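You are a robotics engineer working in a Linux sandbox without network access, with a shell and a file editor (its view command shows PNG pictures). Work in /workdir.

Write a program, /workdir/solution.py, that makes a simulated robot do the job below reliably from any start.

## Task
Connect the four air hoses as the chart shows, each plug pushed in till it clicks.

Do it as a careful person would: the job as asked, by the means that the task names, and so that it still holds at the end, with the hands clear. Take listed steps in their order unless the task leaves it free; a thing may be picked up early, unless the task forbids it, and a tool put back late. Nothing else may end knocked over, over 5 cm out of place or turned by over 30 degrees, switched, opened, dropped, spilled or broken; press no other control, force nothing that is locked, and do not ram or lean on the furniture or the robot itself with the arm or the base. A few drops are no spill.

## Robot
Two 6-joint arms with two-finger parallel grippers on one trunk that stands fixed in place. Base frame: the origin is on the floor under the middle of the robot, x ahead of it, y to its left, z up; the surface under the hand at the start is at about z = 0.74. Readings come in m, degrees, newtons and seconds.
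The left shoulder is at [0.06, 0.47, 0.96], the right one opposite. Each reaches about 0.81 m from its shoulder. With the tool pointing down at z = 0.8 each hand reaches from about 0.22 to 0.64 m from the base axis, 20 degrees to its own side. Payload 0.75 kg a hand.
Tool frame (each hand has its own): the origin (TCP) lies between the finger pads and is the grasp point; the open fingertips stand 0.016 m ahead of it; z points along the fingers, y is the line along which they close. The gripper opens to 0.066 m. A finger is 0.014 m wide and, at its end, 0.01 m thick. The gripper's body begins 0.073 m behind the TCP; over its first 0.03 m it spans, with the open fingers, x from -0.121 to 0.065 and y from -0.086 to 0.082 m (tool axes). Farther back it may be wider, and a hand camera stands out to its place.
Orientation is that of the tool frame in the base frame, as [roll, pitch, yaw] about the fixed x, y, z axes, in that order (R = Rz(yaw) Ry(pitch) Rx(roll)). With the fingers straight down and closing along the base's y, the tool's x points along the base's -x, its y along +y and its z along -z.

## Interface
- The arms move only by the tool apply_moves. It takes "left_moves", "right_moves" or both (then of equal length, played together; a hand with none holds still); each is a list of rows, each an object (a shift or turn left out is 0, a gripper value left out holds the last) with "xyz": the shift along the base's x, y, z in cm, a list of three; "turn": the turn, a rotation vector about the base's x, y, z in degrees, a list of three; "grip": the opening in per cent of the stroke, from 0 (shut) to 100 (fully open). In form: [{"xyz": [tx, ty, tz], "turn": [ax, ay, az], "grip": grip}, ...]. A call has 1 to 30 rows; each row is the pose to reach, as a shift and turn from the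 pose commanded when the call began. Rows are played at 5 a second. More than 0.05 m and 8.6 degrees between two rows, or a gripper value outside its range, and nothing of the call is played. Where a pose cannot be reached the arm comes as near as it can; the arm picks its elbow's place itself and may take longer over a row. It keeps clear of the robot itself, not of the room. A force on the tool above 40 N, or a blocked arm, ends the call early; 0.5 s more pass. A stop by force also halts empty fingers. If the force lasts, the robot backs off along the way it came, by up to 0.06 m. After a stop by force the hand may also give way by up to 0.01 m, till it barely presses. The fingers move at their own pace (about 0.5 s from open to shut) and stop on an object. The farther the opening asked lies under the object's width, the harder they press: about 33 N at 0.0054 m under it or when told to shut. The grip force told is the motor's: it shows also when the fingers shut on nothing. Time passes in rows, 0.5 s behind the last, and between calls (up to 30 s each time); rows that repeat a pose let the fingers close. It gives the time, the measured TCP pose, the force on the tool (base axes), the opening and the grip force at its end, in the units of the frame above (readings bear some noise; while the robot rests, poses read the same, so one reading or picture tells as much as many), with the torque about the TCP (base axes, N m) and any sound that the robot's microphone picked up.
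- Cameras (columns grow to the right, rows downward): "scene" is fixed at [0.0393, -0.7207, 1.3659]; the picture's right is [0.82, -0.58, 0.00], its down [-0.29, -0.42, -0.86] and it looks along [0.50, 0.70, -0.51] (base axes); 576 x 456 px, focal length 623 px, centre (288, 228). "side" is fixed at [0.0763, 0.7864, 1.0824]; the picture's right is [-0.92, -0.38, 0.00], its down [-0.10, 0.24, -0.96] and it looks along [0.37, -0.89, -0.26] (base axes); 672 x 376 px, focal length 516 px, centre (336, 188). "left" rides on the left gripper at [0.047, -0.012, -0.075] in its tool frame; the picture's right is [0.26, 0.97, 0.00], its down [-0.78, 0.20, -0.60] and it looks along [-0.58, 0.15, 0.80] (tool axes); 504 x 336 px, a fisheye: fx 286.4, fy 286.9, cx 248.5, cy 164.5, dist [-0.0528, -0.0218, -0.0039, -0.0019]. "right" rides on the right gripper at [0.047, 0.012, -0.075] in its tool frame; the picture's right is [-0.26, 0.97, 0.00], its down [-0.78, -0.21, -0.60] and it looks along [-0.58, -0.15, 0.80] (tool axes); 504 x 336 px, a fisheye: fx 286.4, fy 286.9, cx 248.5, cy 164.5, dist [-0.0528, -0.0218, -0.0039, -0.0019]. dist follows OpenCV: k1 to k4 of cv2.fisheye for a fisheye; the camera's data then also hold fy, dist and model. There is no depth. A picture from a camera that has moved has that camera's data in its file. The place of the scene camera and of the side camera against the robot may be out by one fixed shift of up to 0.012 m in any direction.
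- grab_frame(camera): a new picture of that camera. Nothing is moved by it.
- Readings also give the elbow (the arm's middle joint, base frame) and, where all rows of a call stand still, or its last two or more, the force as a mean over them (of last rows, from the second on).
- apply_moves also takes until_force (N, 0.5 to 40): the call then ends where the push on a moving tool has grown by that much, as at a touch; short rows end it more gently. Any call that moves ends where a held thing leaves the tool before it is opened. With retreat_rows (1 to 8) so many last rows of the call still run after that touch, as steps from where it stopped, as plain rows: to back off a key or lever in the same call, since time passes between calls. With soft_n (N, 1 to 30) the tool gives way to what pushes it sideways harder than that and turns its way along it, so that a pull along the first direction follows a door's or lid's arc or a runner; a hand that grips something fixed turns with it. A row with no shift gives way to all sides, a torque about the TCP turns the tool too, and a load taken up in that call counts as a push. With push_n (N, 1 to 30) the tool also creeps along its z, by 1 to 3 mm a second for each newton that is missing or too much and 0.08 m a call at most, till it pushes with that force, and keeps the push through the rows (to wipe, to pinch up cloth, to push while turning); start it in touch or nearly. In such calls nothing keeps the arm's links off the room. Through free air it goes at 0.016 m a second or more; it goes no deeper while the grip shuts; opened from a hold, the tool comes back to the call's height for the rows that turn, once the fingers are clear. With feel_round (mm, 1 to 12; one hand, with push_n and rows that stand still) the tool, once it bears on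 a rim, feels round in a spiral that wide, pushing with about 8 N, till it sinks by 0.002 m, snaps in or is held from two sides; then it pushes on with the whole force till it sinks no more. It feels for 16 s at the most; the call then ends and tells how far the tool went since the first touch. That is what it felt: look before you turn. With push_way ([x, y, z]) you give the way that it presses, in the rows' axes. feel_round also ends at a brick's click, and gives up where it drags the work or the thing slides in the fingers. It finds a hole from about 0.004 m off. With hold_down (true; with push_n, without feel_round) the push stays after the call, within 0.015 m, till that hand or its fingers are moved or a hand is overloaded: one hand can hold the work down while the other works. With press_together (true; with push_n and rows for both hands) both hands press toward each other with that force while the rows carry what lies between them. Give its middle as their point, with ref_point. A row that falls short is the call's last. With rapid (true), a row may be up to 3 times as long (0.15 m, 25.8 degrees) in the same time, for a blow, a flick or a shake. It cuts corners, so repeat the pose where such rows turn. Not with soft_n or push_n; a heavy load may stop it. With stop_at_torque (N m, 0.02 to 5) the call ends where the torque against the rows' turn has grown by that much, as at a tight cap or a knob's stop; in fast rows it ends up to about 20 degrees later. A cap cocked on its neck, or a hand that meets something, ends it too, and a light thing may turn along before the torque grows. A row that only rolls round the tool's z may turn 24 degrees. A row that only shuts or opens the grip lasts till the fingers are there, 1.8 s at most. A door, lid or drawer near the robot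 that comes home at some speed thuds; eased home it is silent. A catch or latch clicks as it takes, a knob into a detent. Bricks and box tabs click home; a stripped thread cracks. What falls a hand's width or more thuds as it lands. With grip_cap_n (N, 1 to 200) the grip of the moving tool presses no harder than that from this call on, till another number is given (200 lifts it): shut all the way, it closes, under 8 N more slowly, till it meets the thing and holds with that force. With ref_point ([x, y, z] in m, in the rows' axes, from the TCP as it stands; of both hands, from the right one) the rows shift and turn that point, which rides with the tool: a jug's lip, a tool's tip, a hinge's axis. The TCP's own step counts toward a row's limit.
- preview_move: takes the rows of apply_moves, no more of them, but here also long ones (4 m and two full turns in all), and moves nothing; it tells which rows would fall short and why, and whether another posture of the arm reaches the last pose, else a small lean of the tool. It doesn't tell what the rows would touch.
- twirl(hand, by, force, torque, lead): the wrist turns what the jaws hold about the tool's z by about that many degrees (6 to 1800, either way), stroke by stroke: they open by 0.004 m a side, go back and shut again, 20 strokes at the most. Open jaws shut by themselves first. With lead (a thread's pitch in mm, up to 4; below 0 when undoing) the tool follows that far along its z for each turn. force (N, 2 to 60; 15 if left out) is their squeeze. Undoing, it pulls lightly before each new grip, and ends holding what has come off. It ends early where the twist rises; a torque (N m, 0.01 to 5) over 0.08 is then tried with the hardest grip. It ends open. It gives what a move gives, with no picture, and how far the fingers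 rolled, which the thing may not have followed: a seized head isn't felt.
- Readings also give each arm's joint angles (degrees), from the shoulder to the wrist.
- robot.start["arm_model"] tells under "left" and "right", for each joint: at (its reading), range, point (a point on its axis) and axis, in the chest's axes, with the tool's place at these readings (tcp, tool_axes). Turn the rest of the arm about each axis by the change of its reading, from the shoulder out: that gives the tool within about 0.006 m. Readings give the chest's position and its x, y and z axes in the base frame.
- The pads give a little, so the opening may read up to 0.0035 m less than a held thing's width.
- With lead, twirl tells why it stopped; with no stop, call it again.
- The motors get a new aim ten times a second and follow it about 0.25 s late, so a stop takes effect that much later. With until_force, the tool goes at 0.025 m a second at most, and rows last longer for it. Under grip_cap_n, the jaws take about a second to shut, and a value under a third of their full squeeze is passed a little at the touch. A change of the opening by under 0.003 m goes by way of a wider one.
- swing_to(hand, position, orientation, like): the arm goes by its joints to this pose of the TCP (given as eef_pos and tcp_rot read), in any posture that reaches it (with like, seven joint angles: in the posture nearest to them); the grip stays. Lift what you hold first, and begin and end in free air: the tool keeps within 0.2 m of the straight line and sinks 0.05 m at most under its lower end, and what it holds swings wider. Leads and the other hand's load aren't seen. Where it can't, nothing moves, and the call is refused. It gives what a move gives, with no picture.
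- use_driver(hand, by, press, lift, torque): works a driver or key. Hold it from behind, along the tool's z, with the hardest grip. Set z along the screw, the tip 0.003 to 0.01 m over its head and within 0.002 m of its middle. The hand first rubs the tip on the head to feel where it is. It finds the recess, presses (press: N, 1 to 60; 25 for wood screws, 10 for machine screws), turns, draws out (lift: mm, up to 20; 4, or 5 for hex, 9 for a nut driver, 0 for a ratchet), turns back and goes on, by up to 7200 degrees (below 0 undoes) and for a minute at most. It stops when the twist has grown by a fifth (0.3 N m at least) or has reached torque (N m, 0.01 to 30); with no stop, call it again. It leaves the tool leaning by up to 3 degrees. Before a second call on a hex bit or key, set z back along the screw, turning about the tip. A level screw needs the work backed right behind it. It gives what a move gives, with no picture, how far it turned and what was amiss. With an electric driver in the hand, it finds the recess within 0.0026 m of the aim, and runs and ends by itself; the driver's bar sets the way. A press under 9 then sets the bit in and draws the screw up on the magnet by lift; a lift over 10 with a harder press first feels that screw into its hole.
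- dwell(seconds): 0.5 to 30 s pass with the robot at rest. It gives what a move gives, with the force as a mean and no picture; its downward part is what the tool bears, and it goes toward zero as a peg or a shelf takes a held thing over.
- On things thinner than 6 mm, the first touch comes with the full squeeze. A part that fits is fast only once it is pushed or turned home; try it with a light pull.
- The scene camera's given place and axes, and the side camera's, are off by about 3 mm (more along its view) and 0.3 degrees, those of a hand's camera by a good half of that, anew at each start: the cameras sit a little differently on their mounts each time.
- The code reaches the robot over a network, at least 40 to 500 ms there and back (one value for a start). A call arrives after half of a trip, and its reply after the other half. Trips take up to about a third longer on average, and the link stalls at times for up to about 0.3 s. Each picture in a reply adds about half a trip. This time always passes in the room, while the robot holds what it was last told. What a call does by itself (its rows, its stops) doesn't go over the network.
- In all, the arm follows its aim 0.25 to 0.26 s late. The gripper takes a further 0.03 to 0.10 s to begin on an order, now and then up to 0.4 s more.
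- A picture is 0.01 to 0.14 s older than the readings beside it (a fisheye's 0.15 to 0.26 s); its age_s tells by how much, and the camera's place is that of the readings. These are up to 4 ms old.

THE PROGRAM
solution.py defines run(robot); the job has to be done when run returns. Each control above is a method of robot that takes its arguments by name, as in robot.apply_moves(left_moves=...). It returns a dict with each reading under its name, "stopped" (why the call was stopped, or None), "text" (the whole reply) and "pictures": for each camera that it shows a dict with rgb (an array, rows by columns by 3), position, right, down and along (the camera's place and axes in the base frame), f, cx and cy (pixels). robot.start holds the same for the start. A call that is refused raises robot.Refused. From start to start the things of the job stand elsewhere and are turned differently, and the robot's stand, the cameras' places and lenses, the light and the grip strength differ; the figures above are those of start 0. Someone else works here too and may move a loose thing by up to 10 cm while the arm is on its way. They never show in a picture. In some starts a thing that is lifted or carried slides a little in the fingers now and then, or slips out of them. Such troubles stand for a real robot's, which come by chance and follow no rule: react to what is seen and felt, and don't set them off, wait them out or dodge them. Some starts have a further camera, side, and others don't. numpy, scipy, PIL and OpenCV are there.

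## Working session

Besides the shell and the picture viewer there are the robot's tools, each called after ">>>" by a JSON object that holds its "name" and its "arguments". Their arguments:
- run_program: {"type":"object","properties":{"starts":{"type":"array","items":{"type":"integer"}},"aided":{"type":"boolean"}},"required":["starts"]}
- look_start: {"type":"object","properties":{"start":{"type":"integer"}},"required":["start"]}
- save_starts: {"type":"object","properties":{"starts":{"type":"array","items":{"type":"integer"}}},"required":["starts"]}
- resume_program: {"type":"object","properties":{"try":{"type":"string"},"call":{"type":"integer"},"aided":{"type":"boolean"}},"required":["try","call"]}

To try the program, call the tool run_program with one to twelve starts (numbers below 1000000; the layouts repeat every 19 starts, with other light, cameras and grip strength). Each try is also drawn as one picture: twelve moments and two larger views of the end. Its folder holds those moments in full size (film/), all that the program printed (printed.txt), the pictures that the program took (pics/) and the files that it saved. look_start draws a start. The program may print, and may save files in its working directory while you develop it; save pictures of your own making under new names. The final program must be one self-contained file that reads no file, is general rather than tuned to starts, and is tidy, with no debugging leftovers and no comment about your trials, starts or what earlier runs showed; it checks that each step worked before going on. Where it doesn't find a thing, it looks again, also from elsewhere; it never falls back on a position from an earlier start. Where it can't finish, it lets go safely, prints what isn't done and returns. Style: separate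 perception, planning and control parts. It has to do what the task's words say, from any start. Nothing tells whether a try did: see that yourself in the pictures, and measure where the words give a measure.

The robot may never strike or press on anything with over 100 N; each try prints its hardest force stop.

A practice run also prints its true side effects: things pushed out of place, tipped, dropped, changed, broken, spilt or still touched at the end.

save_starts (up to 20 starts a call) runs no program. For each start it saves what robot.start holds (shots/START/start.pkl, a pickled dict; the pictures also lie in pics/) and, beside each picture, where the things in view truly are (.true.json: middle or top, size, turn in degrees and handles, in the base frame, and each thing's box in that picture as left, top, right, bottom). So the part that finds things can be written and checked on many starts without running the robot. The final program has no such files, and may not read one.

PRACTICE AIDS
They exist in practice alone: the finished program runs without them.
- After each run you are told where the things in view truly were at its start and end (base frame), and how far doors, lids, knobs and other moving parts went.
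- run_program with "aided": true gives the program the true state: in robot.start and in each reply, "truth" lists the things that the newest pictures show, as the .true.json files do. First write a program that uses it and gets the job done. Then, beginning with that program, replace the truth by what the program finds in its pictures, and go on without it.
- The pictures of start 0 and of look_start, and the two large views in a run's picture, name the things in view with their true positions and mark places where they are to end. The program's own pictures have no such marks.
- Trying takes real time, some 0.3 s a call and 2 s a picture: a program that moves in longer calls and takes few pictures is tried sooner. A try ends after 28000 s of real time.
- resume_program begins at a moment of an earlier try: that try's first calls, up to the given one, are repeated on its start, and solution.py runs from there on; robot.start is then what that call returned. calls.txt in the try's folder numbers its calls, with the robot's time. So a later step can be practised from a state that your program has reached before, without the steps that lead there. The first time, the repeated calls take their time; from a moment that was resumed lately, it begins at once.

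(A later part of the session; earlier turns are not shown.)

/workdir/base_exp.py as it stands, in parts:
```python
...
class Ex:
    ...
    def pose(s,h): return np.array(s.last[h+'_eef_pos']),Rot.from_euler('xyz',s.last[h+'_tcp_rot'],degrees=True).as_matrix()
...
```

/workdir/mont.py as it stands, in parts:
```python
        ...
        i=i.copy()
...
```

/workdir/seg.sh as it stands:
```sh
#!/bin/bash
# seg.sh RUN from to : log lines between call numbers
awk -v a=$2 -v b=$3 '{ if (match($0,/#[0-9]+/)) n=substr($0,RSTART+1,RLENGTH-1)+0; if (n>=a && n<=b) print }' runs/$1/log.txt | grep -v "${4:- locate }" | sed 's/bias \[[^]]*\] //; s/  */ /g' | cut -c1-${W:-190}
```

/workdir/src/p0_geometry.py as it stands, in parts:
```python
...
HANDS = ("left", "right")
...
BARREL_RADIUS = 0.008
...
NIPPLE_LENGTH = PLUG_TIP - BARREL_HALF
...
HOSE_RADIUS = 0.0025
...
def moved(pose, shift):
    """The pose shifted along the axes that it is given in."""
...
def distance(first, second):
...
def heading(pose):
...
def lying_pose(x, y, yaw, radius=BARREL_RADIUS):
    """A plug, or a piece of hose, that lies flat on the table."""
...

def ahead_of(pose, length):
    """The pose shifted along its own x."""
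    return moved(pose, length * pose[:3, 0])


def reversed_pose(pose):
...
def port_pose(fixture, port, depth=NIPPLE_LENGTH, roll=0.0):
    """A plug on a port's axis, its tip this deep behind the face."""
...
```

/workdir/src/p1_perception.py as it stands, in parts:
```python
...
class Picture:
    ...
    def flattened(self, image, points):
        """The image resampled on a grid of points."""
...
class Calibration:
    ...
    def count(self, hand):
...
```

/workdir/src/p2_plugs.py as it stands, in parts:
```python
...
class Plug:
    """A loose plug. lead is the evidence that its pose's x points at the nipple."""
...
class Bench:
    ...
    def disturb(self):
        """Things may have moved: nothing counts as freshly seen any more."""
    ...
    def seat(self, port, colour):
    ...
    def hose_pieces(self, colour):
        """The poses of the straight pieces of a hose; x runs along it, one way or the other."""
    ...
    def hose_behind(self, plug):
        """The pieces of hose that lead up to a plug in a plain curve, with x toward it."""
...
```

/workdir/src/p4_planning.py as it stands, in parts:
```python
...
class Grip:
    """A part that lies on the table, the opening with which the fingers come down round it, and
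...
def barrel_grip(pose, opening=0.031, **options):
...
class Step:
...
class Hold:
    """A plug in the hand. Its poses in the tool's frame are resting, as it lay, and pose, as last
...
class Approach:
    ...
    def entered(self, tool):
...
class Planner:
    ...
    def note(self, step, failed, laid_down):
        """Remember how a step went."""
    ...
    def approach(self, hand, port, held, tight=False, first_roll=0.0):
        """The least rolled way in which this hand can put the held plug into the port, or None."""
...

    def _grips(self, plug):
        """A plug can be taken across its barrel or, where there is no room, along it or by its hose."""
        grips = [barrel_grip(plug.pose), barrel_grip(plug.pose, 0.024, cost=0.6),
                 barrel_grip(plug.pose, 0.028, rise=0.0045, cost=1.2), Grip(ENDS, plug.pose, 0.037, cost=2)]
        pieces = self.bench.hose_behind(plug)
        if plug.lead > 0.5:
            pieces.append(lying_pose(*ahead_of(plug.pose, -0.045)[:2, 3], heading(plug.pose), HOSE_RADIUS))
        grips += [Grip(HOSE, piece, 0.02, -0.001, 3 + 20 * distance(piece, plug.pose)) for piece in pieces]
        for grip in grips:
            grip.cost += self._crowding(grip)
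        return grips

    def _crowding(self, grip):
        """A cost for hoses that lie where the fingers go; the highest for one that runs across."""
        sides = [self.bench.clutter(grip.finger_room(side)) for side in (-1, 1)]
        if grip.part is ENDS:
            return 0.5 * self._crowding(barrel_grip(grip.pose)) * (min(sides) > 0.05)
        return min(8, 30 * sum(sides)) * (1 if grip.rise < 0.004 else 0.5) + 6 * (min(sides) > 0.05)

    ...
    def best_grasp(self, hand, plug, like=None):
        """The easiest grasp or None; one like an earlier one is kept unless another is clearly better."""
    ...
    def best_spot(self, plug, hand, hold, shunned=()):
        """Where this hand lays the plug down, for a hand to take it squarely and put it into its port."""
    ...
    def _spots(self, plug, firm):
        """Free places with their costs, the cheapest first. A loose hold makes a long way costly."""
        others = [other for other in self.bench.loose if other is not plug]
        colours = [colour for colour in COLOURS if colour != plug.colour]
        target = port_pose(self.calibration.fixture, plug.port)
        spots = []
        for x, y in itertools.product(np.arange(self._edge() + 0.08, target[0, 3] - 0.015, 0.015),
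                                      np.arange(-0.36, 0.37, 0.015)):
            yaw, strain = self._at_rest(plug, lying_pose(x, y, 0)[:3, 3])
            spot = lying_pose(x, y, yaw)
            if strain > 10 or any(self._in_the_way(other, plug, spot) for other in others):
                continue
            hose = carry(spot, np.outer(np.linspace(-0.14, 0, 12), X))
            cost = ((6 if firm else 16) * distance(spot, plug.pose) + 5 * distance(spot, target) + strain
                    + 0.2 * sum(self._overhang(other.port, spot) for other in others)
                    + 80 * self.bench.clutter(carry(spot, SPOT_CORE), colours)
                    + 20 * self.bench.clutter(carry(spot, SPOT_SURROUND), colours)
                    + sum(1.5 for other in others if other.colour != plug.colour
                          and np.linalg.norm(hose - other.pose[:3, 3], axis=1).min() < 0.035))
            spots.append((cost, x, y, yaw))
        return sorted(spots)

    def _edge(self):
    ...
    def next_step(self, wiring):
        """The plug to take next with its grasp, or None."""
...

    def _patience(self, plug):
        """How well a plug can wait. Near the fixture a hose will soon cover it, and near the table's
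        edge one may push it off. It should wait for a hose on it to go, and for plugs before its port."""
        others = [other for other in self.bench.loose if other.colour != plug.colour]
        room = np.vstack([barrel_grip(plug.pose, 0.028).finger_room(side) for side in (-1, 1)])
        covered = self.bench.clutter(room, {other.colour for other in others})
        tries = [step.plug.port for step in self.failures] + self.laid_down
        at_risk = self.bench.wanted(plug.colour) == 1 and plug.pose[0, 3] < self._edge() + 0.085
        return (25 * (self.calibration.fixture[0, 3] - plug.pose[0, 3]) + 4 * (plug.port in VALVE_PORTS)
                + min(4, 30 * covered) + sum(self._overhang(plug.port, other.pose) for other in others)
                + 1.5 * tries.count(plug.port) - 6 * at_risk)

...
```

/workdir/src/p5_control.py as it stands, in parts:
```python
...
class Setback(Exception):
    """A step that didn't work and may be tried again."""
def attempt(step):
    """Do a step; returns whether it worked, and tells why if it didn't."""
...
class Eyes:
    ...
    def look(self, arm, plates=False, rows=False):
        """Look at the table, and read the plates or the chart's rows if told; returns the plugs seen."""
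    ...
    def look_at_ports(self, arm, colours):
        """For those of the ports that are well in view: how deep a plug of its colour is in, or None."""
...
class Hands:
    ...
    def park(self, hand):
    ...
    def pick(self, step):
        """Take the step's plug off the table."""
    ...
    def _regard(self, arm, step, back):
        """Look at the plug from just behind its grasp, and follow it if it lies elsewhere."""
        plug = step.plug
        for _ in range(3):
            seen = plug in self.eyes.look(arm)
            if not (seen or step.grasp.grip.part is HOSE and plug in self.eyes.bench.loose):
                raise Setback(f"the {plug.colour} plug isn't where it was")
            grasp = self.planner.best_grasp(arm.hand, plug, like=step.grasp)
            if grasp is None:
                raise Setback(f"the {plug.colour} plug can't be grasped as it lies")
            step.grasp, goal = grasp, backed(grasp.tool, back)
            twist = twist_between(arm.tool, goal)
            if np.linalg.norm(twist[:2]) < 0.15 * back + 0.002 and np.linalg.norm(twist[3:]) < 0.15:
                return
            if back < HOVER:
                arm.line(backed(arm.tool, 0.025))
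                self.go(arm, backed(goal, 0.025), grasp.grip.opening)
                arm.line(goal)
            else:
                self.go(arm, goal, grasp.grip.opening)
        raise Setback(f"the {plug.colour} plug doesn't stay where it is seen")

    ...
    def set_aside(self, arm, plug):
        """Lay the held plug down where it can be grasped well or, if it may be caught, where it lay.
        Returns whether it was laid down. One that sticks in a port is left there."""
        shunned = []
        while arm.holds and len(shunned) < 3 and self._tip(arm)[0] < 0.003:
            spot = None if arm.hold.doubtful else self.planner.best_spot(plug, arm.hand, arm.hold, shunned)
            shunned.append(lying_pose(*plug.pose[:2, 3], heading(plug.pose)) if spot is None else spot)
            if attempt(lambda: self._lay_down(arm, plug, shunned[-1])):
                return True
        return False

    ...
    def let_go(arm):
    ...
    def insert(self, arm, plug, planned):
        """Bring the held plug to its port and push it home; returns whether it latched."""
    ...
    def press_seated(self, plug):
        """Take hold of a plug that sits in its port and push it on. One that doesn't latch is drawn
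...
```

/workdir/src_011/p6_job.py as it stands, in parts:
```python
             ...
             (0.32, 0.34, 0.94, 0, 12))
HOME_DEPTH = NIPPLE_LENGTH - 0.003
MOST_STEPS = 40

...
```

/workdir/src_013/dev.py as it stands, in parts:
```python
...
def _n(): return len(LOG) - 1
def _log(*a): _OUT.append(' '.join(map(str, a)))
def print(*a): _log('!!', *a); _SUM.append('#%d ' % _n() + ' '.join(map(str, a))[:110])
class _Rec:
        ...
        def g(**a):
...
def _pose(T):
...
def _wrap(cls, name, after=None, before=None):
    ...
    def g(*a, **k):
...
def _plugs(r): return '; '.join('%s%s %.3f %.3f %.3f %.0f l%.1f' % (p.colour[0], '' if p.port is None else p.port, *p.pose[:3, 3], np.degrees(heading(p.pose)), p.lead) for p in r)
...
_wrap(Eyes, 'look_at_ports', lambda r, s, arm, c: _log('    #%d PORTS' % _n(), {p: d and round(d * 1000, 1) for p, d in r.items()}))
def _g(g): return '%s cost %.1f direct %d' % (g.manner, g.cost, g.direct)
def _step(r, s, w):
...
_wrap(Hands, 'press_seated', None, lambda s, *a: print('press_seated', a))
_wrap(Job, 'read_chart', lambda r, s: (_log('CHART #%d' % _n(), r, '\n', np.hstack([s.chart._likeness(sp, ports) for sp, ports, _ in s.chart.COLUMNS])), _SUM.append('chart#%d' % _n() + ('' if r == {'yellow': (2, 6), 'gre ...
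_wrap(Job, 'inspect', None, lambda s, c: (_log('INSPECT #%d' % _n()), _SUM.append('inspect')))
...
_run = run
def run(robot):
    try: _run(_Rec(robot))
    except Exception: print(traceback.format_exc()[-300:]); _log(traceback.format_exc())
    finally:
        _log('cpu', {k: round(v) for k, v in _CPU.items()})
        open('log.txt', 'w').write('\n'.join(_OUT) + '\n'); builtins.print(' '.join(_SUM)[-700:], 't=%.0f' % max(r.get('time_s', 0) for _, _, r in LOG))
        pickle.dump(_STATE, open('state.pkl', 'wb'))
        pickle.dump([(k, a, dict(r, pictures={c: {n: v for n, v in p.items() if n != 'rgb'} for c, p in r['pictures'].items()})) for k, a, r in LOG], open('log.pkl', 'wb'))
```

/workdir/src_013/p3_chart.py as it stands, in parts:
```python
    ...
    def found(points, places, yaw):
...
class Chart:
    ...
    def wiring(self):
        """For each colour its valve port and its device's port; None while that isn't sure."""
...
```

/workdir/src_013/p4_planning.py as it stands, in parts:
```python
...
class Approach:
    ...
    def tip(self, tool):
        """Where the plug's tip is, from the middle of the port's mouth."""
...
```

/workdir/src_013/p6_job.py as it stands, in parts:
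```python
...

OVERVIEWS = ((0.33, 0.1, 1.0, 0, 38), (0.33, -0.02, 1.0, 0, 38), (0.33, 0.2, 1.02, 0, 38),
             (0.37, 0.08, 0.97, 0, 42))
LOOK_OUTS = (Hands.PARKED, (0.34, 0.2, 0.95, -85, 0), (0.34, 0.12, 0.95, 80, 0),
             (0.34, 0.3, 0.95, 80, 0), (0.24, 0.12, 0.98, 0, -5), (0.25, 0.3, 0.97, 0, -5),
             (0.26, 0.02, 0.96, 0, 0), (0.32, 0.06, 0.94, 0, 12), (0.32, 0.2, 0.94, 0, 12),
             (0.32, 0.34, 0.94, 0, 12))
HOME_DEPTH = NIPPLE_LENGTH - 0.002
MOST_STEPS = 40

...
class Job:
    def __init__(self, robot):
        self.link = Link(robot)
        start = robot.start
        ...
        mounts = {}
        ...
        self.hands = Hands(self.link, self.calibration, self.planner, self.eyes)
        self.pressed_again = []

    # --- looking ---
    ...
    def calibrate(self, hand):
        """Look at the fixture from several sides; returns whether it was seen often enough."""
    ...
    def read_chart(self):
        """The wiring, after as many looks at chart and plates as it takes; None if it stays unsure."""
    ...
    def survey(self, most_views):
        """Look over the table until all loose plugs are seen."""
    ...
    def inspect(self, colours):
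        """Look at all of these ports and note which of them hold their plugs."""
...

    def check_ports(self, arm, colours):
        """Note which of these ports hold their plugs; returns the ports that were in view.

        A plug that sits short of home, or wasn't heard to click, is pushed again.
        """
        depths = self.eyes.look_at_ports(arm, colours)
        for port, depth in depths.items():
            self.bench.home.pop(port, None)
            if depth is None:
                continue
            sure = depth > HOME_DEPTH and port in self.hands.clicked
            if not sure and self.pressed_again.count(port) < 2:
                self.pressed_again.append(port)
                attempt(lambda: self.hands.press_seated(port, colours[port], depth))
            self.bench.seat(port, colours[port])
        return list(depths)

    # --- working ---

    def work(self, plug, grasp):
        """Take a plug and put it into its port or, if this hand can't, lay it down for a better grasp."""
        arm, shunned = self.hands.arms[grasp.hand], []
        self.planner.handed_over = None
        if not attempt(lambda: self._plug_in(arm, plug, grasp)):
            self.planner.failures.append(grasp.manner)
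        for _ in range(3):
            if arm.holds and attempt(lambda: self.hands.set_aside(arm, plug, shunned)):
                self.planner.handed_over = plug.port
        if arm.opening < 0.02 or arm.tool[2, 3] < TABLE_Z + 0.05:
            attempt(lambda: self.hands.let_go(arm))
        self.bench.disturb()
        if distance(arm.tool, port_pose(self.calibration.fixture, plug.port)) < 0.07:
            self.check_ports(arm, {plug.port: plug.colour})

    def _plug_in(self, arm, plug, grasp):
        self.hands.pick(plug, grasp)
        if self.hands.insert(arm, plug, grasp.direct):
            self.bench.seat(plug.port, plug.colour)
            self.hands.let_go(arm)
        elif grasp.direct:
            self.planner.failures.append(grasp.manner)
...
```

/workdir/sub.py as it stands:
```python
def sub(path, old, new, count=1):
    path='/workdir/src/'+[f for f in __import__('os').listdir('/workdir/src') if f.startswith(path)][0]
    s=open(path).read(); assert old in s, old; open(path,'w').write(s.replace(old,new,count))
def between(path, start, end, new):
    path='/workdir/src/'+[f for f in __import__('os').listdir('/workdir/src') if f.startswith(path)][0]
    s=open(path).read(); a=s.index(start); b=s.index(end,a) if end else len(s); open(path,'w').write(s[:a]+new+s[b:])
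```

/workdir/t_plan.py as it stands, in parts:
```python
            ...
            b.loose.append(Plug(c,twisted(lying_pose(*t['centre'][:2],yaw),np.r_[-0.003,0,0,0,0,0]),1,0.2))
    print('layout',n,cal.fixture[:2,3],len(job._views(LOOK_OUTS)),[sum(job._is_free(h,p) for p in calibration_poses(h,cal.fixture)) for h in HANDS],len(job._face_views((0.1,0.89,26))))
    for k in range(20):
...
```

```bash
cd /workdir && cat > e3.py <<'EOF'
from sub import *
between('p4', '    def _grips(self', '    def _crowding', '''    def _grips(self, plug):
        """A plug can be taken across its barrel or, where there is no room, along it or by its hose."""
        grips, pieces = [], self.bench.hose_behind(plug)
        if plug in self.bench.loose:
            grips = [barrel_grip(plug.pose), barrel_grip(plug.pose, 0.024, cost=0.6),
                     barrel_grip(plug.pose, 0.028, rise=0.0045, cost=1.2),
                     Grip(ENDS, plug.pose, 0.037, cost=2)]
            pieces += [flattened(ahead_of(plug.pose, -0.045), HOSE_RADIUS)] * bool(plug.lead > 0.5)
        grips += [Grip(HOSE, piece, 0.02, -0.001, 3 + 20 * distance(piece, plug.pose)) for piece in pieces]
        for grip in grips:
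            grip.cost += self._crowding(grip)
        return grips

''')
sub('p0', '''def ahead_of(pose''', '''def flattened(pose, radius=BARREL_RADIUS):
    return lying_pose(*pose[:2, 3], heading(pose), radius)


def ahead_of(pose''')
sub('p5', "shunned.append(lying_pose(*plug.pose[:2, 3], heading(plug.pose)) if spot is None else spot)", "shunned.append(flattened(plug.pose) if spot is None else spot)")
sub('p5', '''            seen = plug in self.eyes.look(arm)
            if not (seen or step.grasp.grip.part is HOSE and plug in self.eyes.bench.loose):
''', '''            if plug not in self.eyes.look(arm) and step.grasp.grip.part is not HOSE:
''')
sub('p4', '''    def _patience(self, plug):''', '''    def tug(self, colour, port):
        """For a plug that is out of sight or reach: a step that draws the far end of its hose
        toward the middle of the table, or None."""
        fixture = self.calibration.fixture
        root = next((port_pose(fixture, home) for home in self.bench.home if self.bench.home[home] == colour),
                    moved(fixture, -0.12 * X))
        for piece in sorted(self.bench.hose_pieces(colour), key=lambda piece: -distance(piece, root))[:10]:
            piece = piece if piece[:3, 0] @ (piece - root)[:3, 3] > 0 else reversed_pose(piece)
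            plug = Plug(colour, flattened(ahead_of(piece, 0.07)), 0.0, np.inf, port)
            for grasp in filter(None, (self.best_grasp(hand, plug) for hand in HANDS)):
                if self.best_spot(plug, grasp.hand, Hold(HOSE, grasp.tool, plug)) is not None:
                    return Step(plug, grasp)
        return None

    def _patience(self, plug):''')
sub('p4', '''        for x, y in itertools.product(np.arange(self._edge() + 0.08, target[0, 3] - 0.015, 0.015),
                                      np.arange(-0.36, 0.37, 0.015)):''', '''        nearest = self._edge() + (0.08 if plug in self.bench.loose else 0.16)
        for x, y in itertools.product(np.arange(nearest, target[0, 3] - 0.015, 0.015),
                                      np.arange(-0.36, 0.37, 0.015)):''')

between('p6', 'OVERVIEWS =', 'LOOK_OUTS', '''OVERVIEWS = ((0.33, 0.05, 0.94, 0, 36), (0.33, -0.04, 0.94, 0, 30), (0.33, 0.15, 0.94, 0, 36),
             (0.37, 0.05, 0.93, 0, 32), (0.3, 0.05, 0.92, 0, 42))
''')
sub('p6', 'HOME_DEPTH = NIPPLE_LENGTH - 0.002\nMOST_STEPS = 40', 'HOME_DEPTH = NIPPLE_LENGTH - 0.003\nMOST_STEPS = 40')
sub('p6', "        self.pressed_again = []\n", "        self.pressed_again, self.tugged = [], []\n")
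between('p6', '    def check_ports(self', 'def run(robot)', '''    def check_ports(self, arm, colours):
        """Note which of these ports hold their plugs; returns the ports that were in view.

        A plug that sits short of home, or isn't known to have latched, is pushed again.
        """
        depths = self.eyes.look_at_ports(arm, colours)
        for port, depth in depths.items():
            self.bench.home.pop(port, None)
            if depth is None:
                self.hands.latched.discard(port)
            elif depth > HOME_DEPTH and port in self.hands.latched or self.pressed_again.count(port) > 1:
                self.bench.seat(port, colours[port])
            else:
                self.press_again(Plug(colours[port], port_pose(self.calibration.fixture, port, depth),
                                      1.5, 0.0, port))
        return list(depths)

    # --- working ---

    def work(self, step):
        """Take a plug and put it into its port or, if this hand can't, lay it down for a better grasp."""
        arm, plug = self.hands.arms[step.grasp.hand], step.plug
        worked = attempt(lambda: self._plug_in(arm, step))
        self.planner.note(step, not worked, self.free_hand(arm, plug))
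        self.bench.disturb()
        if distance(arm.tool, port_pose(self.calibration.fixture, plug.port)) < 0.07:
            self.check_ports(arm, {plug.port: plug.colour})

    def _plug_in(self, arm, step):
        self.hands.pick(step)
        if self.hands.insert(arm, step.plug, step.grasp.direct):
            self.bench.seat(step.plug.port, step.plug.colour)
        elif step.grasp.direct or arm.hold.doubtful:
            raise Setback(f"the {step.plug.colour} plug can't be put in as it is held")

    def press_again(self, plug):
        self.pressed_again.append(plug.port)
        attempt(lambda: self.hands.press_seated(plug))
        if any([self.free_hand(arm, plug) for arm in self.hands.arms.values()]):
            self.bench.loose.append(plug)
        else:
            self.bench.seat(plug.port, plug.colour)

    def free_hand(self, arm, plug):
        """Open the hand and draw it back; returns whether it first had to lay the plug down."""
        laid_down = self.hands.set_aside(arm, plug)
        if not laid_down:
            attempt(lambda: self.hands.let_go(arm))
        return laid_down

    def last_resort(self, wiring, colours):
        """Look everything over; a step for what is still to do, if need be a tug at its hose, or None."""
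        self.inspect(colours)
        self.bench.disturb()
        self.survey(2 * len(LOOK_OUTS))
        step = self.planner.next_step(wiring)
        for port in sorted(set(colours) - set(self.bench.home), key=self.tugged.count):
            if step is None and self.tugged.count(port) < 3:
                self.tugged.append(port)
                step = self.planner.tug(colours[port], port)
        return step

    def connect(self, wiring):
        """Work plug by plug until an inspection finds all of them home, or nothing more can be done."""
        colours = {port: colour for colour, ports in wiring.items() for port in ports}
        for _ in range(MOST_STEPS):
            self.survey(4)
            step = self.planner.next_step(wiring) or self.last_resort(wiring, colours)
            if step is None:
                break
            self.work(step)
        for port, colour in colours.items():
            if port not in self.bench.home:
                print(f"Not done: a {colour} plug isn't in port {port + 1} from the left.")
            elif port not in self.hands.latched:
                print(f"Not sure: the {colour} plug in port {port + 1} from the left wasn't heard to click.")

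    def run(self):
        unready = [hand for hand in HANDS if not self.calibrate(hand)]
        if not all(self.calibrate(hand) for hand in unready):
            print("Not done: no hose is connected, as the valve block and the devices weren't found.")
        elif not self.read_chart():
            print("Not done: no hose is connected, as the chart couldn't be read.")
        else:
            self.connect(self.chart.wiring())
        for hand in HANDS:
            attempt(lambda: self.hands.park(hand))


''')
s=open('src/dev.py').read()
a=s.index("def _g(g)"); b=s.index("_wrap(Job, 'read_chart'")
s=s[:a]+'''def _g(g): return '%s %s %.3f %s cost %.1f direct %d' % (g.hand, g.grip.part.name, g.grip.opening, g.angles, g.cost, g.direct)
def _step(r, s, *w):
    _log('STEP #%d' % _n(), r and (r.plug.colour, r.plug.port, _pose(r.plug.pose), _g(r.grasp))); _log('   known', _plugs(s.bench.loose), 'stale', [p.port for p in s.bench.loose if p not in s.bench.fresh])
    if r: _SUM.append('%s%d%s%s' % (r.plug.colour[0], r.plug.port, r.grasp.hand[0].upper(), {SIDES: '', ENDS: '-ends', HOSE: '-hose'}[r.grasp.grip.part]))
_wrap(Planner, 'next_step', _step); _wrap(Planner, 'tug', _step, lambda s, *a: print('TUG', a))
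_wrap(Planner, 'best_spot'); _wrap(Planner, 'best_grasp'); _wrap(Job, 'survey'); _wrap(Planner, 'route')
_wrap(Hands, '_regard', lambda r, s, arm, st, b: _log('  REGARD', _g(st.grasp), _pose(st.plug.pose), 'grip', _pose(st.grasp.grip.pose)))
_wrap(Hands, '_lay_down', None, lambda s, arm, p, spot: (_log('  LAY', _pose(spot), 'doubtful', arm.hold.doubtful), _SUM.append('back' if arm.hold.doubtful else 'lay')))
_wrap(Hands, '_sight', lambda r, s, arm, p, a: _log('  SIGHT', r and (r.tip(arm.tool) * 1000, round(np.degrees(r.roll)))))
_wrap(Hands, '_enter', lambda r, s, arm, a, n: (_log('  ENTER', a.entered(arm.tool), a.tip(arm.tool) * 1000, 'nudge', n * 1000), a.entered(arm.tool) or _SUM.append('miss')))
_wrap(Hands, '_latch', lambda r, s, arm, a: (_log('  PUSH', r, a.tip(arm.tool) * 1000), _SUM.append('ok' if r else 'NOCLICK')))
_wrap(Hands, '_withstands_pull', lambda r, arm, a: print('pull', r, a.tip(arm.tool) * 1000))
_wrap(Hands, 'press_seated', None, lambda s, p: print('press_seated', p.port, _pose(p.pose)))
'''+s[b:]
s=s.replace("def print(*a): _log('!!', *a); _SUM.append('#%d ' % _n() + ' '.join(map(str, a))[:110])","def print(*a): _log('!!', *a); _SUM.append('#%d ' % _n() + ' '.join(map(str, a)).replace('Setback: the ', '!').replace('stopped in row', 'row')[:70])")
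open('src/dev.py','w').write(s)
s=open('t_plan.py').read()
a=s.index("        p,g=st;")
s=s[:a]+'''        p,g=st.plug,st.grasp; hold=Hold(g.grip.part,g.tool,p); hold.firm=g.grip.part is SIDES and abs(g.angles[1])<15
        a=hold.firm and pl.approach(g.hand,p.port,hold.pose,True); t1=time.time()
        spot=None if a else pl.best_spot(p,g.hand,hold,[])
        print('  ',p.colour,p.port,p.pose[:2,3],'%.0f'%np.degrees(heading(p.pose)),g.hand,g.grip.part.name,g.grip.opening,g.angles,'%.1f'%g.cost,g.direct,'roll',a and round(np.degrees(a.roll)),'' if spot is None else ('spot',spot[:2,3],round(np.degrees(heading(spot)))),'t %.1f'%(t1-t))
        pl.note(st,False,not a)
        if a: b.loose.remove(p); b.home[p.port]=p.colour
        elif spot is None: print('NO SPOT'); break
        else: p.pose=spot
'''
open('t_plan.py','w').write(s)
EOF
python3 e3.py && ./build.sh && time python3 t_plan.py 0 9 16
```

```text
2364 ../solution.py
layout 0 [0.51 0.  ] 20 [np.int64(6), np.int64(6)] 44
   green 7 [ 0.47 -0.18] 107 right barrel's ends 0.037 (28, 0, -90) 6.0 False roll False ('spot', array([ 0.38, -0.27]), 148) t 2.0
   green 7 [ 0.38 -0.27] 148 right barrel 0.031 (28, 0, 0) 0.0 True roll 0  t 0.8
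   red 1 [0.44 0.11] -115 left barrel 0.031 (8, 7, 0) 5.7 False roll None ('spot', array([0.38, 0.02]), -119) t 1.7
   red 1 [0.38 0.02] -119 left barrel 0.031 (28, 0, 0) 0.0 True roll 0  t 0.3
   blue 0 [0.32 0.15] -76 left barrel 0.031 (28, 0, 0) 0.0 True roll 0  t 0.5
   blue 4 [0.27 0.14] -76 left barrel 0.031 (16, -7, 0) 2.1 True roll -8  t 0.4
   green 3 [ 0.42 -0.19] 106 right barrel 0.031 (22, 0, 0) 0.7 True roll 8  t 1.1
   yellow 6 [ 0.38 -0.07] 94 right barrel 0.031 (28, 0, 0) 0.0 True roll 0  t 0.8
   red 5 [0.39 0.14] -116 left barrel 0.031 (28, 0, 0) 0.8 True roll -16  t 0.3
   yellow 2 [ 0.32 -0.07] 94 right barrel 0.031 (28, 0, 0) 0.8 True roll 16  t 0.7
   done []
layout 9 [0.56 0.  ] 20 [np.int64(6), np.int64(6)] 42
   green 7 [ 0.52 -0.12] 113 right barrel's ends 0.037 (28, 0, -90) 6.0 False roll False ('spot', array([ 0.43, -0.21]), 150) t 1.9
   green 7 [ 0.43 -0.21] 150 right barrel 0.031 (28, 0, 0) 0.0 True roll 0  t 0.8
   red 1 [0.46 0.12] -66 left barrel 0.031 (28, 0, 0) 0.0 True roll 0  t 0.9
   blue 0 [0.4  0.02] -112 left barrel 0.031 (28, 0, 0) 0.0 True roll 0  t 0.3
   green 3 [ 0.47 -0.14] 112 right barrel 0.031 (22, -7, 0) 2.2 True roll 16  t 0.9
   yellow 6 [ 0.47 -0.05] 102 right barrel 0.031 (28, -7, 0) 0.7 True roll 0  t 1.1
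   blue 4 [0.35 0.05] -113 left barrel 0.031 (35, 0, 0) 0.8 True roll -8  t 0.2
   yellow 2 [ 0.41 -0.06] 102 right barrel 0.031 (28, 0, 0) 4.0 False roll 30  t 4.1
   red 5 [0.41 0.1 ] -61 left barrel 0.031 (28, 0, 0) 4.0 False roll -30  t 2.6
   done []
layout 16 [ 0.51 -0.05] 20 [np.int64(6), np.int64(6)] 44
   red 1 [0.48 0.1 ] -107 left barrel's ends 0.037 (28, 0, 90) 6.0 False roll False ('spot', array([0.36, 0.21]), -156) t 1.9
   red 1 [0.36 0.21] -156 left barrel 0.031 (28, 0, 0) 0.0 True roll 0  t 0.8
   green 7 [ 0.46 -0.21] 108 right barrel's ends 0.037 (22, 0, -90) 6.3 False roll False ('spot', array([ 0.38, -0.3 ]), 147) t 2.0
   green 7 [ 0.38 -0.3 ] 147 right barrel 0.031 (22, 0, 0) 0.3 True roll 0  t 0.8
   blue 0 [ 0.4  -0.01] -110 left barrel 0.031 (28, 0, 0) 0.0 True roll 0  t 0.2
   red 5 [0.42 0.1 ] -110 left barrel 0.031 (8, 7, 0) 5.7 False roll None ('spot', array([ 0.36, -0.06]), -52) t 1.7
   red 5 [ 0.36 -0.06] -52 right barrel 0.031 (28, 0, 0) 0.0 True roll 0  t 0.8
   green 3 [ 0.41 -0.22] 108 right barrel 0.031 (22, 0, 0) 0.3 True roll 0  t 0.7
   yellow 6 [ 0.33 -0.11] 117 right barrel 0.031 (28, 0, 0) 0.0 True roll 0  t 0.9
   yellow 2 [ 0.28 -0.14] 117 right barrel 0.031 (28, 0, 0) 0.0 True roll 0  t 1.0
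   blue 4 [0.35 0.01] -110 left barrel 0.031 (35, 0, 0) 1.2 True roll -16  t 0.3
   done []
real	0m41.161s
user	0m38.030s
sys	0m0.373s
```

>>> {"name": "run_program", "arguments": {"starts": [28,37,23]}}

```text
start 28: the program ran to its end; ended at 572 s after 290 calls; force stops 0; side effects: none; picture: runs/014_start28/film.png
truly, at the start (base frame, m): blue air hose middle [0.378, 0.158, 0.746]; blue hose plug middle [0.349, 0.045, 0.748], turned -23.0 degrees; blue hose plug middle [0.4, 0.022, 0.748], turned -22.0 degrees; yellow air hose middle [0.46, -0.179, 0.743]; yellow hose plug middle [0.412, -0.054, 0.748], turned 12.0 degrees; yellow hose plug middle [0.468, -0.046, 0.748], turned 12.0 degrees; red air hose middle [0.39, 0.224, 0.743]; red hose plug middle [0.411, 0.092, 0.748], turned 29.0 degrees; red hose plug middle [0.463, 0.112, 0.748], turned 24.0 degrees; green air hose middle [0.511, -0.258, 0.744]; green hose plug middle [0.464, -0.141, 0.748], turned 22.0 degrees; green hose plug middle [0.517, -0.123, 0.748], turned 23.0 degrees
truly, at the end (base frame, m): blue air hose middle [0.447, 0.114, 0.764]; blue hose plug middle [0.544, -0.022, 0.78], turned 93.0 degrees; blue hose plug middle [0.544, 0.285, 0.78], turned 163.0 degrees; yellow air hose middle [0.429, -0.055, 0.758]; yellow hose plug middle [0.544, 0.066, 0.78], turned -12.0 degrees; yellow hose plug middle [0.544, -0.172, 0.78], turned 89.0 degrees; red air hose middle [0.432, 0.07, 0.76]; red hose plug middle [0.544, -0.066, 0.78], turned 94.0 degrees; red hose plug middle [0.543, 0.172, 0.78], turned 170.0 degrees; green air hose middle [0.442, -0.13, 0.761]; green hose plug middle [0.544, 0.022, 0.78], turned 92.0 degrees; green hose plug middle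 [0.544, -0.285, 0.78], turned -134.0 degrees
chart#36 g7R-ends lay g7R ok y6R miss miss ok r1L ok b0L ok b4L ok y2R lay y2L ok g3R ok r5R-ends lay r5R ok inspect t=572

start 37: the program ran to its end; ended at 679 s after 351 calls; force stops 0; side effects: none; picture: runs/014_start37/film.png
truly, at the start (base frame, m): blue air hose middle [0.355, 0.051, 0.743]; blue hose plug middle [0.279, -0.057, 0.748], turned -20.0 degrees; blue hose plug middle [0.33, -0.08, 0.748], turned -19.0 degrees; yellow air hose middle [0.31, -0.392, 0.744]; yellow hose plug middle [0.29, -0.26, 0.748], turned -1.0 degrees; yellow hose plug middle [0.346, -0.263, 0.748], turned -18.0 degrees; red air hose middle [0.433, 0.245, 0.743]; red hose plug middle [0.429, 0.115, 0.748], turned 15.0 degrees; red hose plug middle [0.477, 0.119, 0.748], turned 10.0 degrees; green air hose middle [0.354, -0.264, 0.743]; green hose plug middle [0.39, -0.136, 0.748], turned -24.0 degrees; green hose plug middle [0.439, -0.162, 0.748], turned -24.0 degrees; hose chart middle [0.683, -0.16, 0.898], turned -89.0 degrees
truly, at the end (base frame, m): blue air hose middle [0.466, 0.009, 0.782]; blue hose plug middle [0.494, -0.122, 0.78], turned 158.0 degrees; blue hose plug middle [0.494, 0.185, 0.78], turned -98.0 degrees; yellow air hose middle [0.378, -0.157, 0.759]; yellow hose plug middle [0.494, -0.034, 0.78], turned 37.0 degrees; yellow hose plug middle [0.493, -0.272, 0.78], turned 177.0 degrees; red air hose middle [0.417, -0.054, 0.765]; red hose plug middle [0.493, -0.166, 0.78], turned 90.0 degrees; red hose plug middle [0.494, 0.072, 0.78], turned 144.0 degrees; green air hose middle [0.39, -0.233, 0.762]; green hose plug middle [0.489, -0.078, 0.781], turned 159.0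 degrees; green hose plug middle [0.494, -0.385, 0.78], turned 111.0 degrees; hose chart middle [0.683, -0.16, 0.898], turned -89.0 degrees
chart#50 r1L-ends lay r1L ok g7R ok y6R ok y2R ok b0L ok b4R ok r5L-hose lay r5L lay r5R ok g3R #289 pull True [ 9.94 -0.03  1.6 ] ok #292 press_seated 3 (0.4952 -0.0749 0.7800) yaw 0.7 pitch 0.0 #302 pull False [3.58 0.12 0.25] NOCLICK #316 pull False [ 6.07 -0.42  0.92] NOCLICK #328 pull False [ 5.82 -0.62  0.34] NOCLICK #341 pull True [10.38  0.01  1.24] ok inspect t=679

start 23: the program ran to its end; ended at 529 s after 291 calls; force stops 0; side effects: none; picture: runs/014_start23/film.png
truly, at the start (base frame, m): blue air hose middle [0.28, 0.17, 0.743]; blue hose plug middle [0.268, 0.037, 0.748], turned 10.0 degrees; blue hose plug middle [0.324, 0.044, 0.748], turned 10.0 degrees; yellow air hose middle [0.253, -0.287, 0.743]; yellow hose plug middle [0.276, -0.156, 0.748], turned -20.0 degrees; yellow hose plug middle [0.328, -0.177, 0.748], turned -19.0 degrees; red air hose middle [0.359, 0.1, 0.743]; red hose plug middle [0.34, -0.036, 0.748], turned 20.0 degrees; red hose plug middle [0.394, -0.02, 0.748], turned 20.0 degrees; green air hose middle [0.435, -0.395, 0.743]; green hose plug middle [0.374, -0.277, 0.748], turned 18.0 degrees; green hose plug middle [0.428, -0.262, 0.748], turned 18.0 degrees; hose chart middle [0.75, -0.197, 0.898], turned -91.0 degrees
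truly, at the end (base frame, m): blue air hose middle [0.393, 0.028, 0.761]; blue hose plug middle [0.494, -0.122, 0.78], turned -50.0 degrees; blue hose plug middle [0.494, 0.185, 0.78], turned -162.0 degrees; yellow air hose middle [0.385, -0.139, 0.756]; yellow hose plug middle [0.494, -0.034, 0.78], turned 150.0 degrees; yellow hose plug middle [0.494, -0.272, 0.78], turned -6.0 degrees; red air hose middle [0.398, -0.007, 0.763]; red hose plug middle [0.494, -0.166, 0.78], turned -145.0 degrees; red hose plug middle [0.494, 0.072, 0.78], turned 176.0 degrees; green air hose middle [0.443, -0.237, 0.769]; green hose plug middle [0.494, -0.078, 0.78], turned -91.0 degrees; green hose plug middle [0.494, -0.385, 0.78], turned 136.0 degrees
chart#42 g7R #54 !green plug can't be put in as it is held. lay r1L ok y6R miss ok y2R ok g7R ok g3R ok r5R ok b0L lay b0L ok b4L lay b4R ok inspect t=529
```

```bash
cd /workdir && ./seg.sh 014_start37 272 345 && python3 t_view.py 014_start37:272,277,279,292,305,308
```

```text
 #272 plugs g3 0.395 -0.143 0.749 67 l2.3 
 REGARD right barrel 0.031 (28, 0, 0) cost 0.0 direct 1 (0.3950 -0.1428 0.7491) yaw 67.0 pitch 0.2 grip (0.3942 -0.1447 0.7491) yaw 67.0 pitch 0.2
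 #273 r t=547 [ 391.98 -149.07 758.09] miss [-0.25 0.06 -0.35] F [-4.7 -3.2 4.9] w 0.0309
 #274 grip 0 0.0155 F [-5.3 -3.2 4.1] (0.3918 -0.1482 0.7582) yaw -112.6 pitch -28.3
 #275 r t=551 [ 388.96 -149.49 783.06] miss [-2.81 -1.34 -0.18] F [ 6.3 5.3 -7.6] w 0.0155
 #276 held [-2.19 0.19 11.65] lean 26.5 yaw 0.2 firm True w 0.0155
 #277 r t=556 [449.65 -76.21 808.78] miss [-0.57 -0.53 -2.69] F [-1.4 -2.6 2.9] w 0.0155
 #278 held [-2.4 0.07 12.09] lean 24.0 yaw 1.2 firm True w 0.0155
 SIGHT (array([-28.24, -0.27, 20.06]), 0)
 #279 r t=559 [471.27 -74.56 791.66] miss [0.01 0.68 1.57] F [-8.3 -9.9 3.2] w 0.0155
 #280 held [-2.46 0.18 11.99] lean 24.3 yaw 0.7 firm True w 0.0155
 SIGHT (array([-6.97, 0.3 , 1.12]), 0)
 #281 r t=561 [475.61 -75.12 790.5 ] miss [ 0.18 -0.12 0.06] F [-6. -7.7 3. ] w 0.0155
 #282 press 5 miss [0.95 0.34 0.99] [ 0.17 -0.34 -0.29] lack [-1.16 -0.57 -0.83 -0.33 -0.33 -0.11] F [-13.9 -11.2 3. ] w 0.0155
 ENTER True [8.01 0.4 1.19] nudge [0. 0.]
 #283 press 9 miss [-1.11 1.17 1.27] [ 0.2 0.19 -0.07] lack [-2.03 -0.61 -0.8 -1.37 -1.04 0.11] F [-20.8 -15. 4.9] w 0.0154
 #284 press 14 miss [-2.98 1.67 0.82] [ 0.03 -0. 0.02] lack [-3.19 -0.45 -1.64 -1.46 -0.8 -0.52] F [-23.4 -12.8 6. ] w 0.0154
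 #285 press 19 miss [-1.38 1.89 0.35] [ 0. -0.11 -0.08] lack [-4.07 -0.78 -1.49 -1.86 -1.07 -0.34] F [-27.2 -14.4 5. ] w 0.0154
 #286 press 24 miss [-0.7 2.41 0.17] [-0.02 -0.2 0.11] lack [-5.03 -1.01 -1.46 -2.23 -1.35 -0.55] F [-29.1 -12.1 7.8] w 0.0155
 #287 press 0 miss [-0.79 0.7 0.82] [ 0.24 -0.1 0.01] lack [-0.2 -1.36 -0.31 0.11 -0.41 -0.19] F [-3.4 -4.2 -1. ] w 0.0155
 #288 r t=573 [488.89 -75.77 791.15] miss [ 7.07 -0.85 0.71] F [ 20.3 16.6 -10.6] w 0.0154
 #289 press 0 miss [-2.62 -0.06 1.72] [-0.13 0.19 0.11] lack [-0.13 -0.82 -1.1 -0.4 0.04 0.04] F [-12.1 -11.3 -1.2] w 0.0154
!! pull True [ 9.94 -0.03 1.6 ]
 PUSH True [ 9.94 -0.03 1.6 ]
 #290 grip 0.0264 0.0265 F [-6.1 -5.7 0.2] (0.4906 -0.0746 0.7945) yaw 179.5 pitch -24.3
 #291 r t=578 [470.39 -74.3 835.73] miss [-1.75 0.77 0.18] F [ 6.1 7.2 -4.7] w 0.0265
 #292 PORTS {3: np.float64(9.9)}
!! press_seated 3 (0.4952 -0.0749 0.7800) yaw 0.7 pitch 0.0
 #293 r t=580 [457.95 -73.82 848.74] miss [0.74 1.58 0.92] F [ 9.9 11.7 -4.4] w 0.0296
 #294 r t=581 [480.35 -75.87 807.84] miss [ 2.02 -0.74 -0.25] F [-8.1 -8.3 2.3] w 0.0296
 #295 r t=583 [487.3 -75.29 790.64] miss [-0.42 -0.28 0.21] F [-7.8 -7.8 3.4] w 0.0296
 #296 grip 0 0.0154 F [-8.5 -9.7 2.3] (0.4874 -0.0748 0.7908) yaw -179.2 pitch -28.2
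 #297 press 9 miss [-0.75 0.89 -0.03] [-0.11 -0.07 0.02] lack [-1.98 -0.56 -1.17 -0.82 -0.44 0.02] F [-17.9 -12.7 5.9] w 0.0154
 #298 press 14 miss [-2.77 1.49 0.29] [-0.06 0.01 0.3 ] lack [-3.15 -0.49 -1.57 -1.26 -0.8 -0.45] F [-20.8 -13.4 5.2] w 0.0154
 #299 press 19 miss [-1.77 1.79 -0.29] [-0.11 0. 0.39] lack [-4.03 -0.78 -1.5 -1.77 -1.01 -0.4 ] F [-23.7 -12.3 4. ] w 0.0154
 #300 press 24 miss [-1.07 2.38 -0.36] [-0.24 0. 0.76] lack [-4.95 -0.97 -1.48 -2.33 -1.19 -0.6 ] F [-21.6 -4.4 4.7] w 0.0155
 #301 press 0 miss [-0.98 0.62 0.38] [0.07 0.27 0.12] lack [-0.09 -1.38 -0.13 -0.35 -0.37 0.21] F [-4.2 -4.3 -1.6] w 0.0155
 #302 r t=594 [481.38 -74.89 790.67] miss [0.62 0.2 0.23] F [ 9. 11.2 -5.9] w 0.0154
!! pull False [3.58 0.12 0.25]
 PUSH False [3.58 0.12 0.25]
 #303 r t=597 [449.5 -75. 811.81] miss [-0.33 0.51 -0.63] F [ 1.1 1.4 -7.3] w 0.0154
 #304 held [-2.09 -0.05 12.6 ] lean 27.4 yaw 0.6 firm True w 0.0154
 #305 r t=599 [449. -76.09 811.64] miss [-0.72 -0.66 -0.61] F [-0.1 -0.4 3. ] w 0.0154
 #306 held [-1.72 0.23 12.02] lean 24.9 yaw -0.3 firm True w 0.0154
 SIGHT (array([-29.33, -0.79, 22.93]), 0)
 #307 r t=602 [472.27 -74.64 790.96] miss [0.53 0.81 0.76] F [-8.3 -9.2 2.5] w 0.0154
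 #308 held [-1.82 0.19 12.17] lean 23.2 yaw -0.0 firm True w 0.0154
 SIGHT (array([-6.5 , 0.34, 1.12]), 0)
 #309 r t=605 [476.21 -74.92 790.17] miss [-0.04 -0.05 -0.59] F [-9.1 -8.9 2.9] w 0.0154
 #310 press 5 miss [0.57 0.26 1.13] [ 0.02 -0.35 -0.03] lack [-1.17 -0.57 -0.66 -0.16 -0.46 -0.22] F [-14.2 -12.1 5. ] w 0.0154
 ENTER True [7.63 0.26 1.34] nudge [0. 0.]
 #311 press 9 miss [-1.75 0.62 1.15] [-0.12 -0.18 0.09] lack [-2.08 -0.36 -1.32 -0.68 -0.5 -0.4 ] F [-17.2 -10.9 6.7] w 0.0154
 #312 press 14 miss [-2.42 1.45 0.59] [-0.26 -0.21 0.19] lack [-3.13 -0.45 -1.64 -1.12 -0.57 -0.62] F [-26.9 -16.4 7.5] w 0.0154
 #313 press 19 miss [-1.67 1.42 0.38] [-0.21 -0.11 0.29] lack [-4.02 -0.7 -1.52 -1.71 -1.05 -0.51] F [-27.5 -14.3 4.6] w 0.0154
 #314 press 24 miss [-1.27 1.91 0.19] [-0.21 -0.12 0.29] lack [-5. -0.93 -1.47 -2.19 -1.44 -0.47] F [-29.3 -12.6 6.6] w 0.0154
 #315 press 0 miss [-1.04 0.44 0.77] [-0.15 -0.1 0.47] lack [-0.12 -1.25 -0.43 -0.23 -0.14 -0.38] F [2.5 3.8 0.9] w 0.0155
 #316 r t=617 [484.99 -75.49 791.23] miss [ 3.17 -0.69 0.47] F [13.9 12.9 -8.4] w 0.0154
!! pull False [ 6.07 -0.42 0.92]
 PUSH False [ 6.07 -0.42 0.92]
 #317 r t=619 [451.05 -74.76 812.67] miss [-0. 0.45 -0.09] F [ 2. 2.3 -6.1] w 0.0154
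 #318 held [-1.78 0.2 12.17] lean 23.6 yaw -0.1 firm True w 0.0154
 SIGHT (array([-27.98, 0.38, 21.82]), 0)
 #319 r t=622 [471.24 -75.88 789.18] miss [-0.78 -0.94 -1.56] F [-7.6 -9.1 2.6] w 0.0154
 #320 held [-1.6 0.32 12.18] lean 19.6 yaw -0.3 firm True w 0.0154
 SIGHT (array([-7.76, -1.06, 0.1 ]), 0)
 #321 r t=625 [476.66 -74.08 792.28] miss [-0.22 0.85 0.84] F [ -9.9 -10.1 2.6] w 0.0154
 #322 press 5 miss [0.59 0.14 0.77] [ 0.16 -0.06 -0.25] lack [-1.13 -0.66 -0.71 -0.28 -0.51 -0.03] F [-9. -6.3 2.7] w 0.0154
 ENTER True [7.6 0.19 0.8 ] nudge [0. 0.]
 #323 press 9 miss [-0.59 0.86 0.45] [0.16 0.22 0.36] lack [-1.98 -0.81 -0.71 -0.92 -1.04 -0.51] F [-10.6 -4.4 4.4] w 0.0154
 #324 press 14 miss [-2.27 1.3 0.37] [0.08 0.21 0.37] lack [-3.09 -0.68 -1.34 -1.32 -1.13 -0.73] F [-27. -16.3 5.9] w 0.0154
 #325 press 19 miss [-1.57 1.99 0.27] [0.08 0.2 0.37] lack [-4.06 -0.99 -1.12 -1.81 -1.65 -0.67] F [-23.9 -9. 6.1] w 0.0155
 #326 press 24 miss [-1.28 2.28 0.09] [-0.01 0.2 0.38] lack [-5.01 -1.12 -1.25 -2.33 -1.91 -0.6 ] F [-29.9 -13.9 5.6] w 0.0155
 #327 press 0 miss [-0.8 0.45 -0.02] [0.1 0.12 0.45] lack [-0.11 -1.48 -0.32 -0.18 -0.27 -0.53] F [ 3.1 2.6 -0.8] w 0.0155
 #328 r t=637 [485.45 -75.64 791.64] miss [ 2.88 -0.79 0.2 ] F [13.6 13.9 -8. ] w 0.0154
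!! pull False [ 5.82 -0.62 0.34]
 PUSH False [ 5.82 -0.62 0.34]
 #329 r t=640 [451.65 -74.67 813.09] miss [-0.03 0.59 -0.35] F [ 1. 1.5 -5.4] w 0.0154
 #330 held [-1.45 0.39 11.77] lean 19.6 yaw -0.4 firm True w 0.0154
 SIGHT (array([-28.29, 0.84, 22.53]), 0)
 #331 r t=643 [472.99 -74.82 792.69] miss [-0.02 0.43 0.69] F [-9.3 -9. 2.1] w 0.0154
 #332 held [-1.96 0.15 13.04] lean 17.0 yaw 0.2 firm True w 0.0154
 SIGHT (array([-6.26, 0.42, 1.82]), 0)
 #333 r t=645 [476.73 -74.63 793.94] miss [-0.16 0.19 0.4 ] F [ -9.6 -10. 2.2] w 0.0154
 #334 press 5 miss [-1.18 0.14 -0.45] [ 0.05 0.07 -0.13] lack [-1.26 -0.61 -1. -0.4 -0.38 -0.07] F [-15.2 -12.3 1.4] w 0.0154
 ENTER True [5.81 0.2 0.81] nudge [0. 1.3]
 #335 press 9 miss [-1.84 0.73 0.7 ] [-0.17 0.05 0.09] lack [-2.07 -0.43 -1.41 -0.88 -0.47 -0.26] F [-18.6 -11.5 2.6] w 0.0154
 #336 press 14 miss [-2.69 1.23 0.4 ] [-0.22 0.13 0.2 ] lack [-3.11 -0.49 -1.7 -1.42 -0.79 -0.41] F [-26.2 -17.2 5.2] w 0.0154
 #337 press 19 miss [-1.59 1.45 0.31] [-0.14 0.03 0.1 ] lack [-4.06 -0.79 -1.51 -1.76 -1.31 -0.32] F [-27.4 -15. 3.9] w 0.0154
 #338 press 24 miss [-1.02 1.97 0.05] [-0.32 -0.07 0.2 ] lack [-5.01 -0.93 -1.67 -2.24 -1.44 -0.39] F [-28.6 -12.7 4.7] w 0.0154
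 #339 press 0 miss [-0.48 0.16 0.51] [-0.1 0.04 0.29] lack [-0.08 -1.38 -0.4 -0.23 -0.12 -0.14] F [-3.4 -2.4 -2.5] w 0.0154
 #340 r t=657 [490.38 -75.85 792.62] miss [ 7.15 -1.11 0.38] F [ 21.9 18.8 -10.4] w 0.0154
 #341 press 0 miss [-2.18 -0.16 1.15] [-0.21 -0.15 -0.12] lack [-0.21 -0.88 -1.29 -0.03 0.44 -0.05] F [-11.6 -11. -2.4] w 0.0154
!! pull True [10.38 0.01 1.24]
 PUSH True [10.38 0.01 1.24]
 #342 grip 0.0264 0.0262 F [-7.2 -7.5 -0.1] (0.4920 -0.0735 0.7963) yaw -179.5 pitch -17.4
 #343 r t=662 [479.48 -73.19 840.49] miss [0.9 0.84 1.29] F [12.3 11.9 -3.2] w 0.0262
STEP #343 None
 known stale []
INSPECT #343
 #344 r t=663 [412.69 -78.23 888.84] miss [-0.95 1.8 -1.17] F [ 8.1 10. -2.4] w 0.0656
 #345 PORTS {2: np.float64(15.7), 3: np.float64(11.2), 4: np.float64(13.7), 5: np.float64(13.8)}
```

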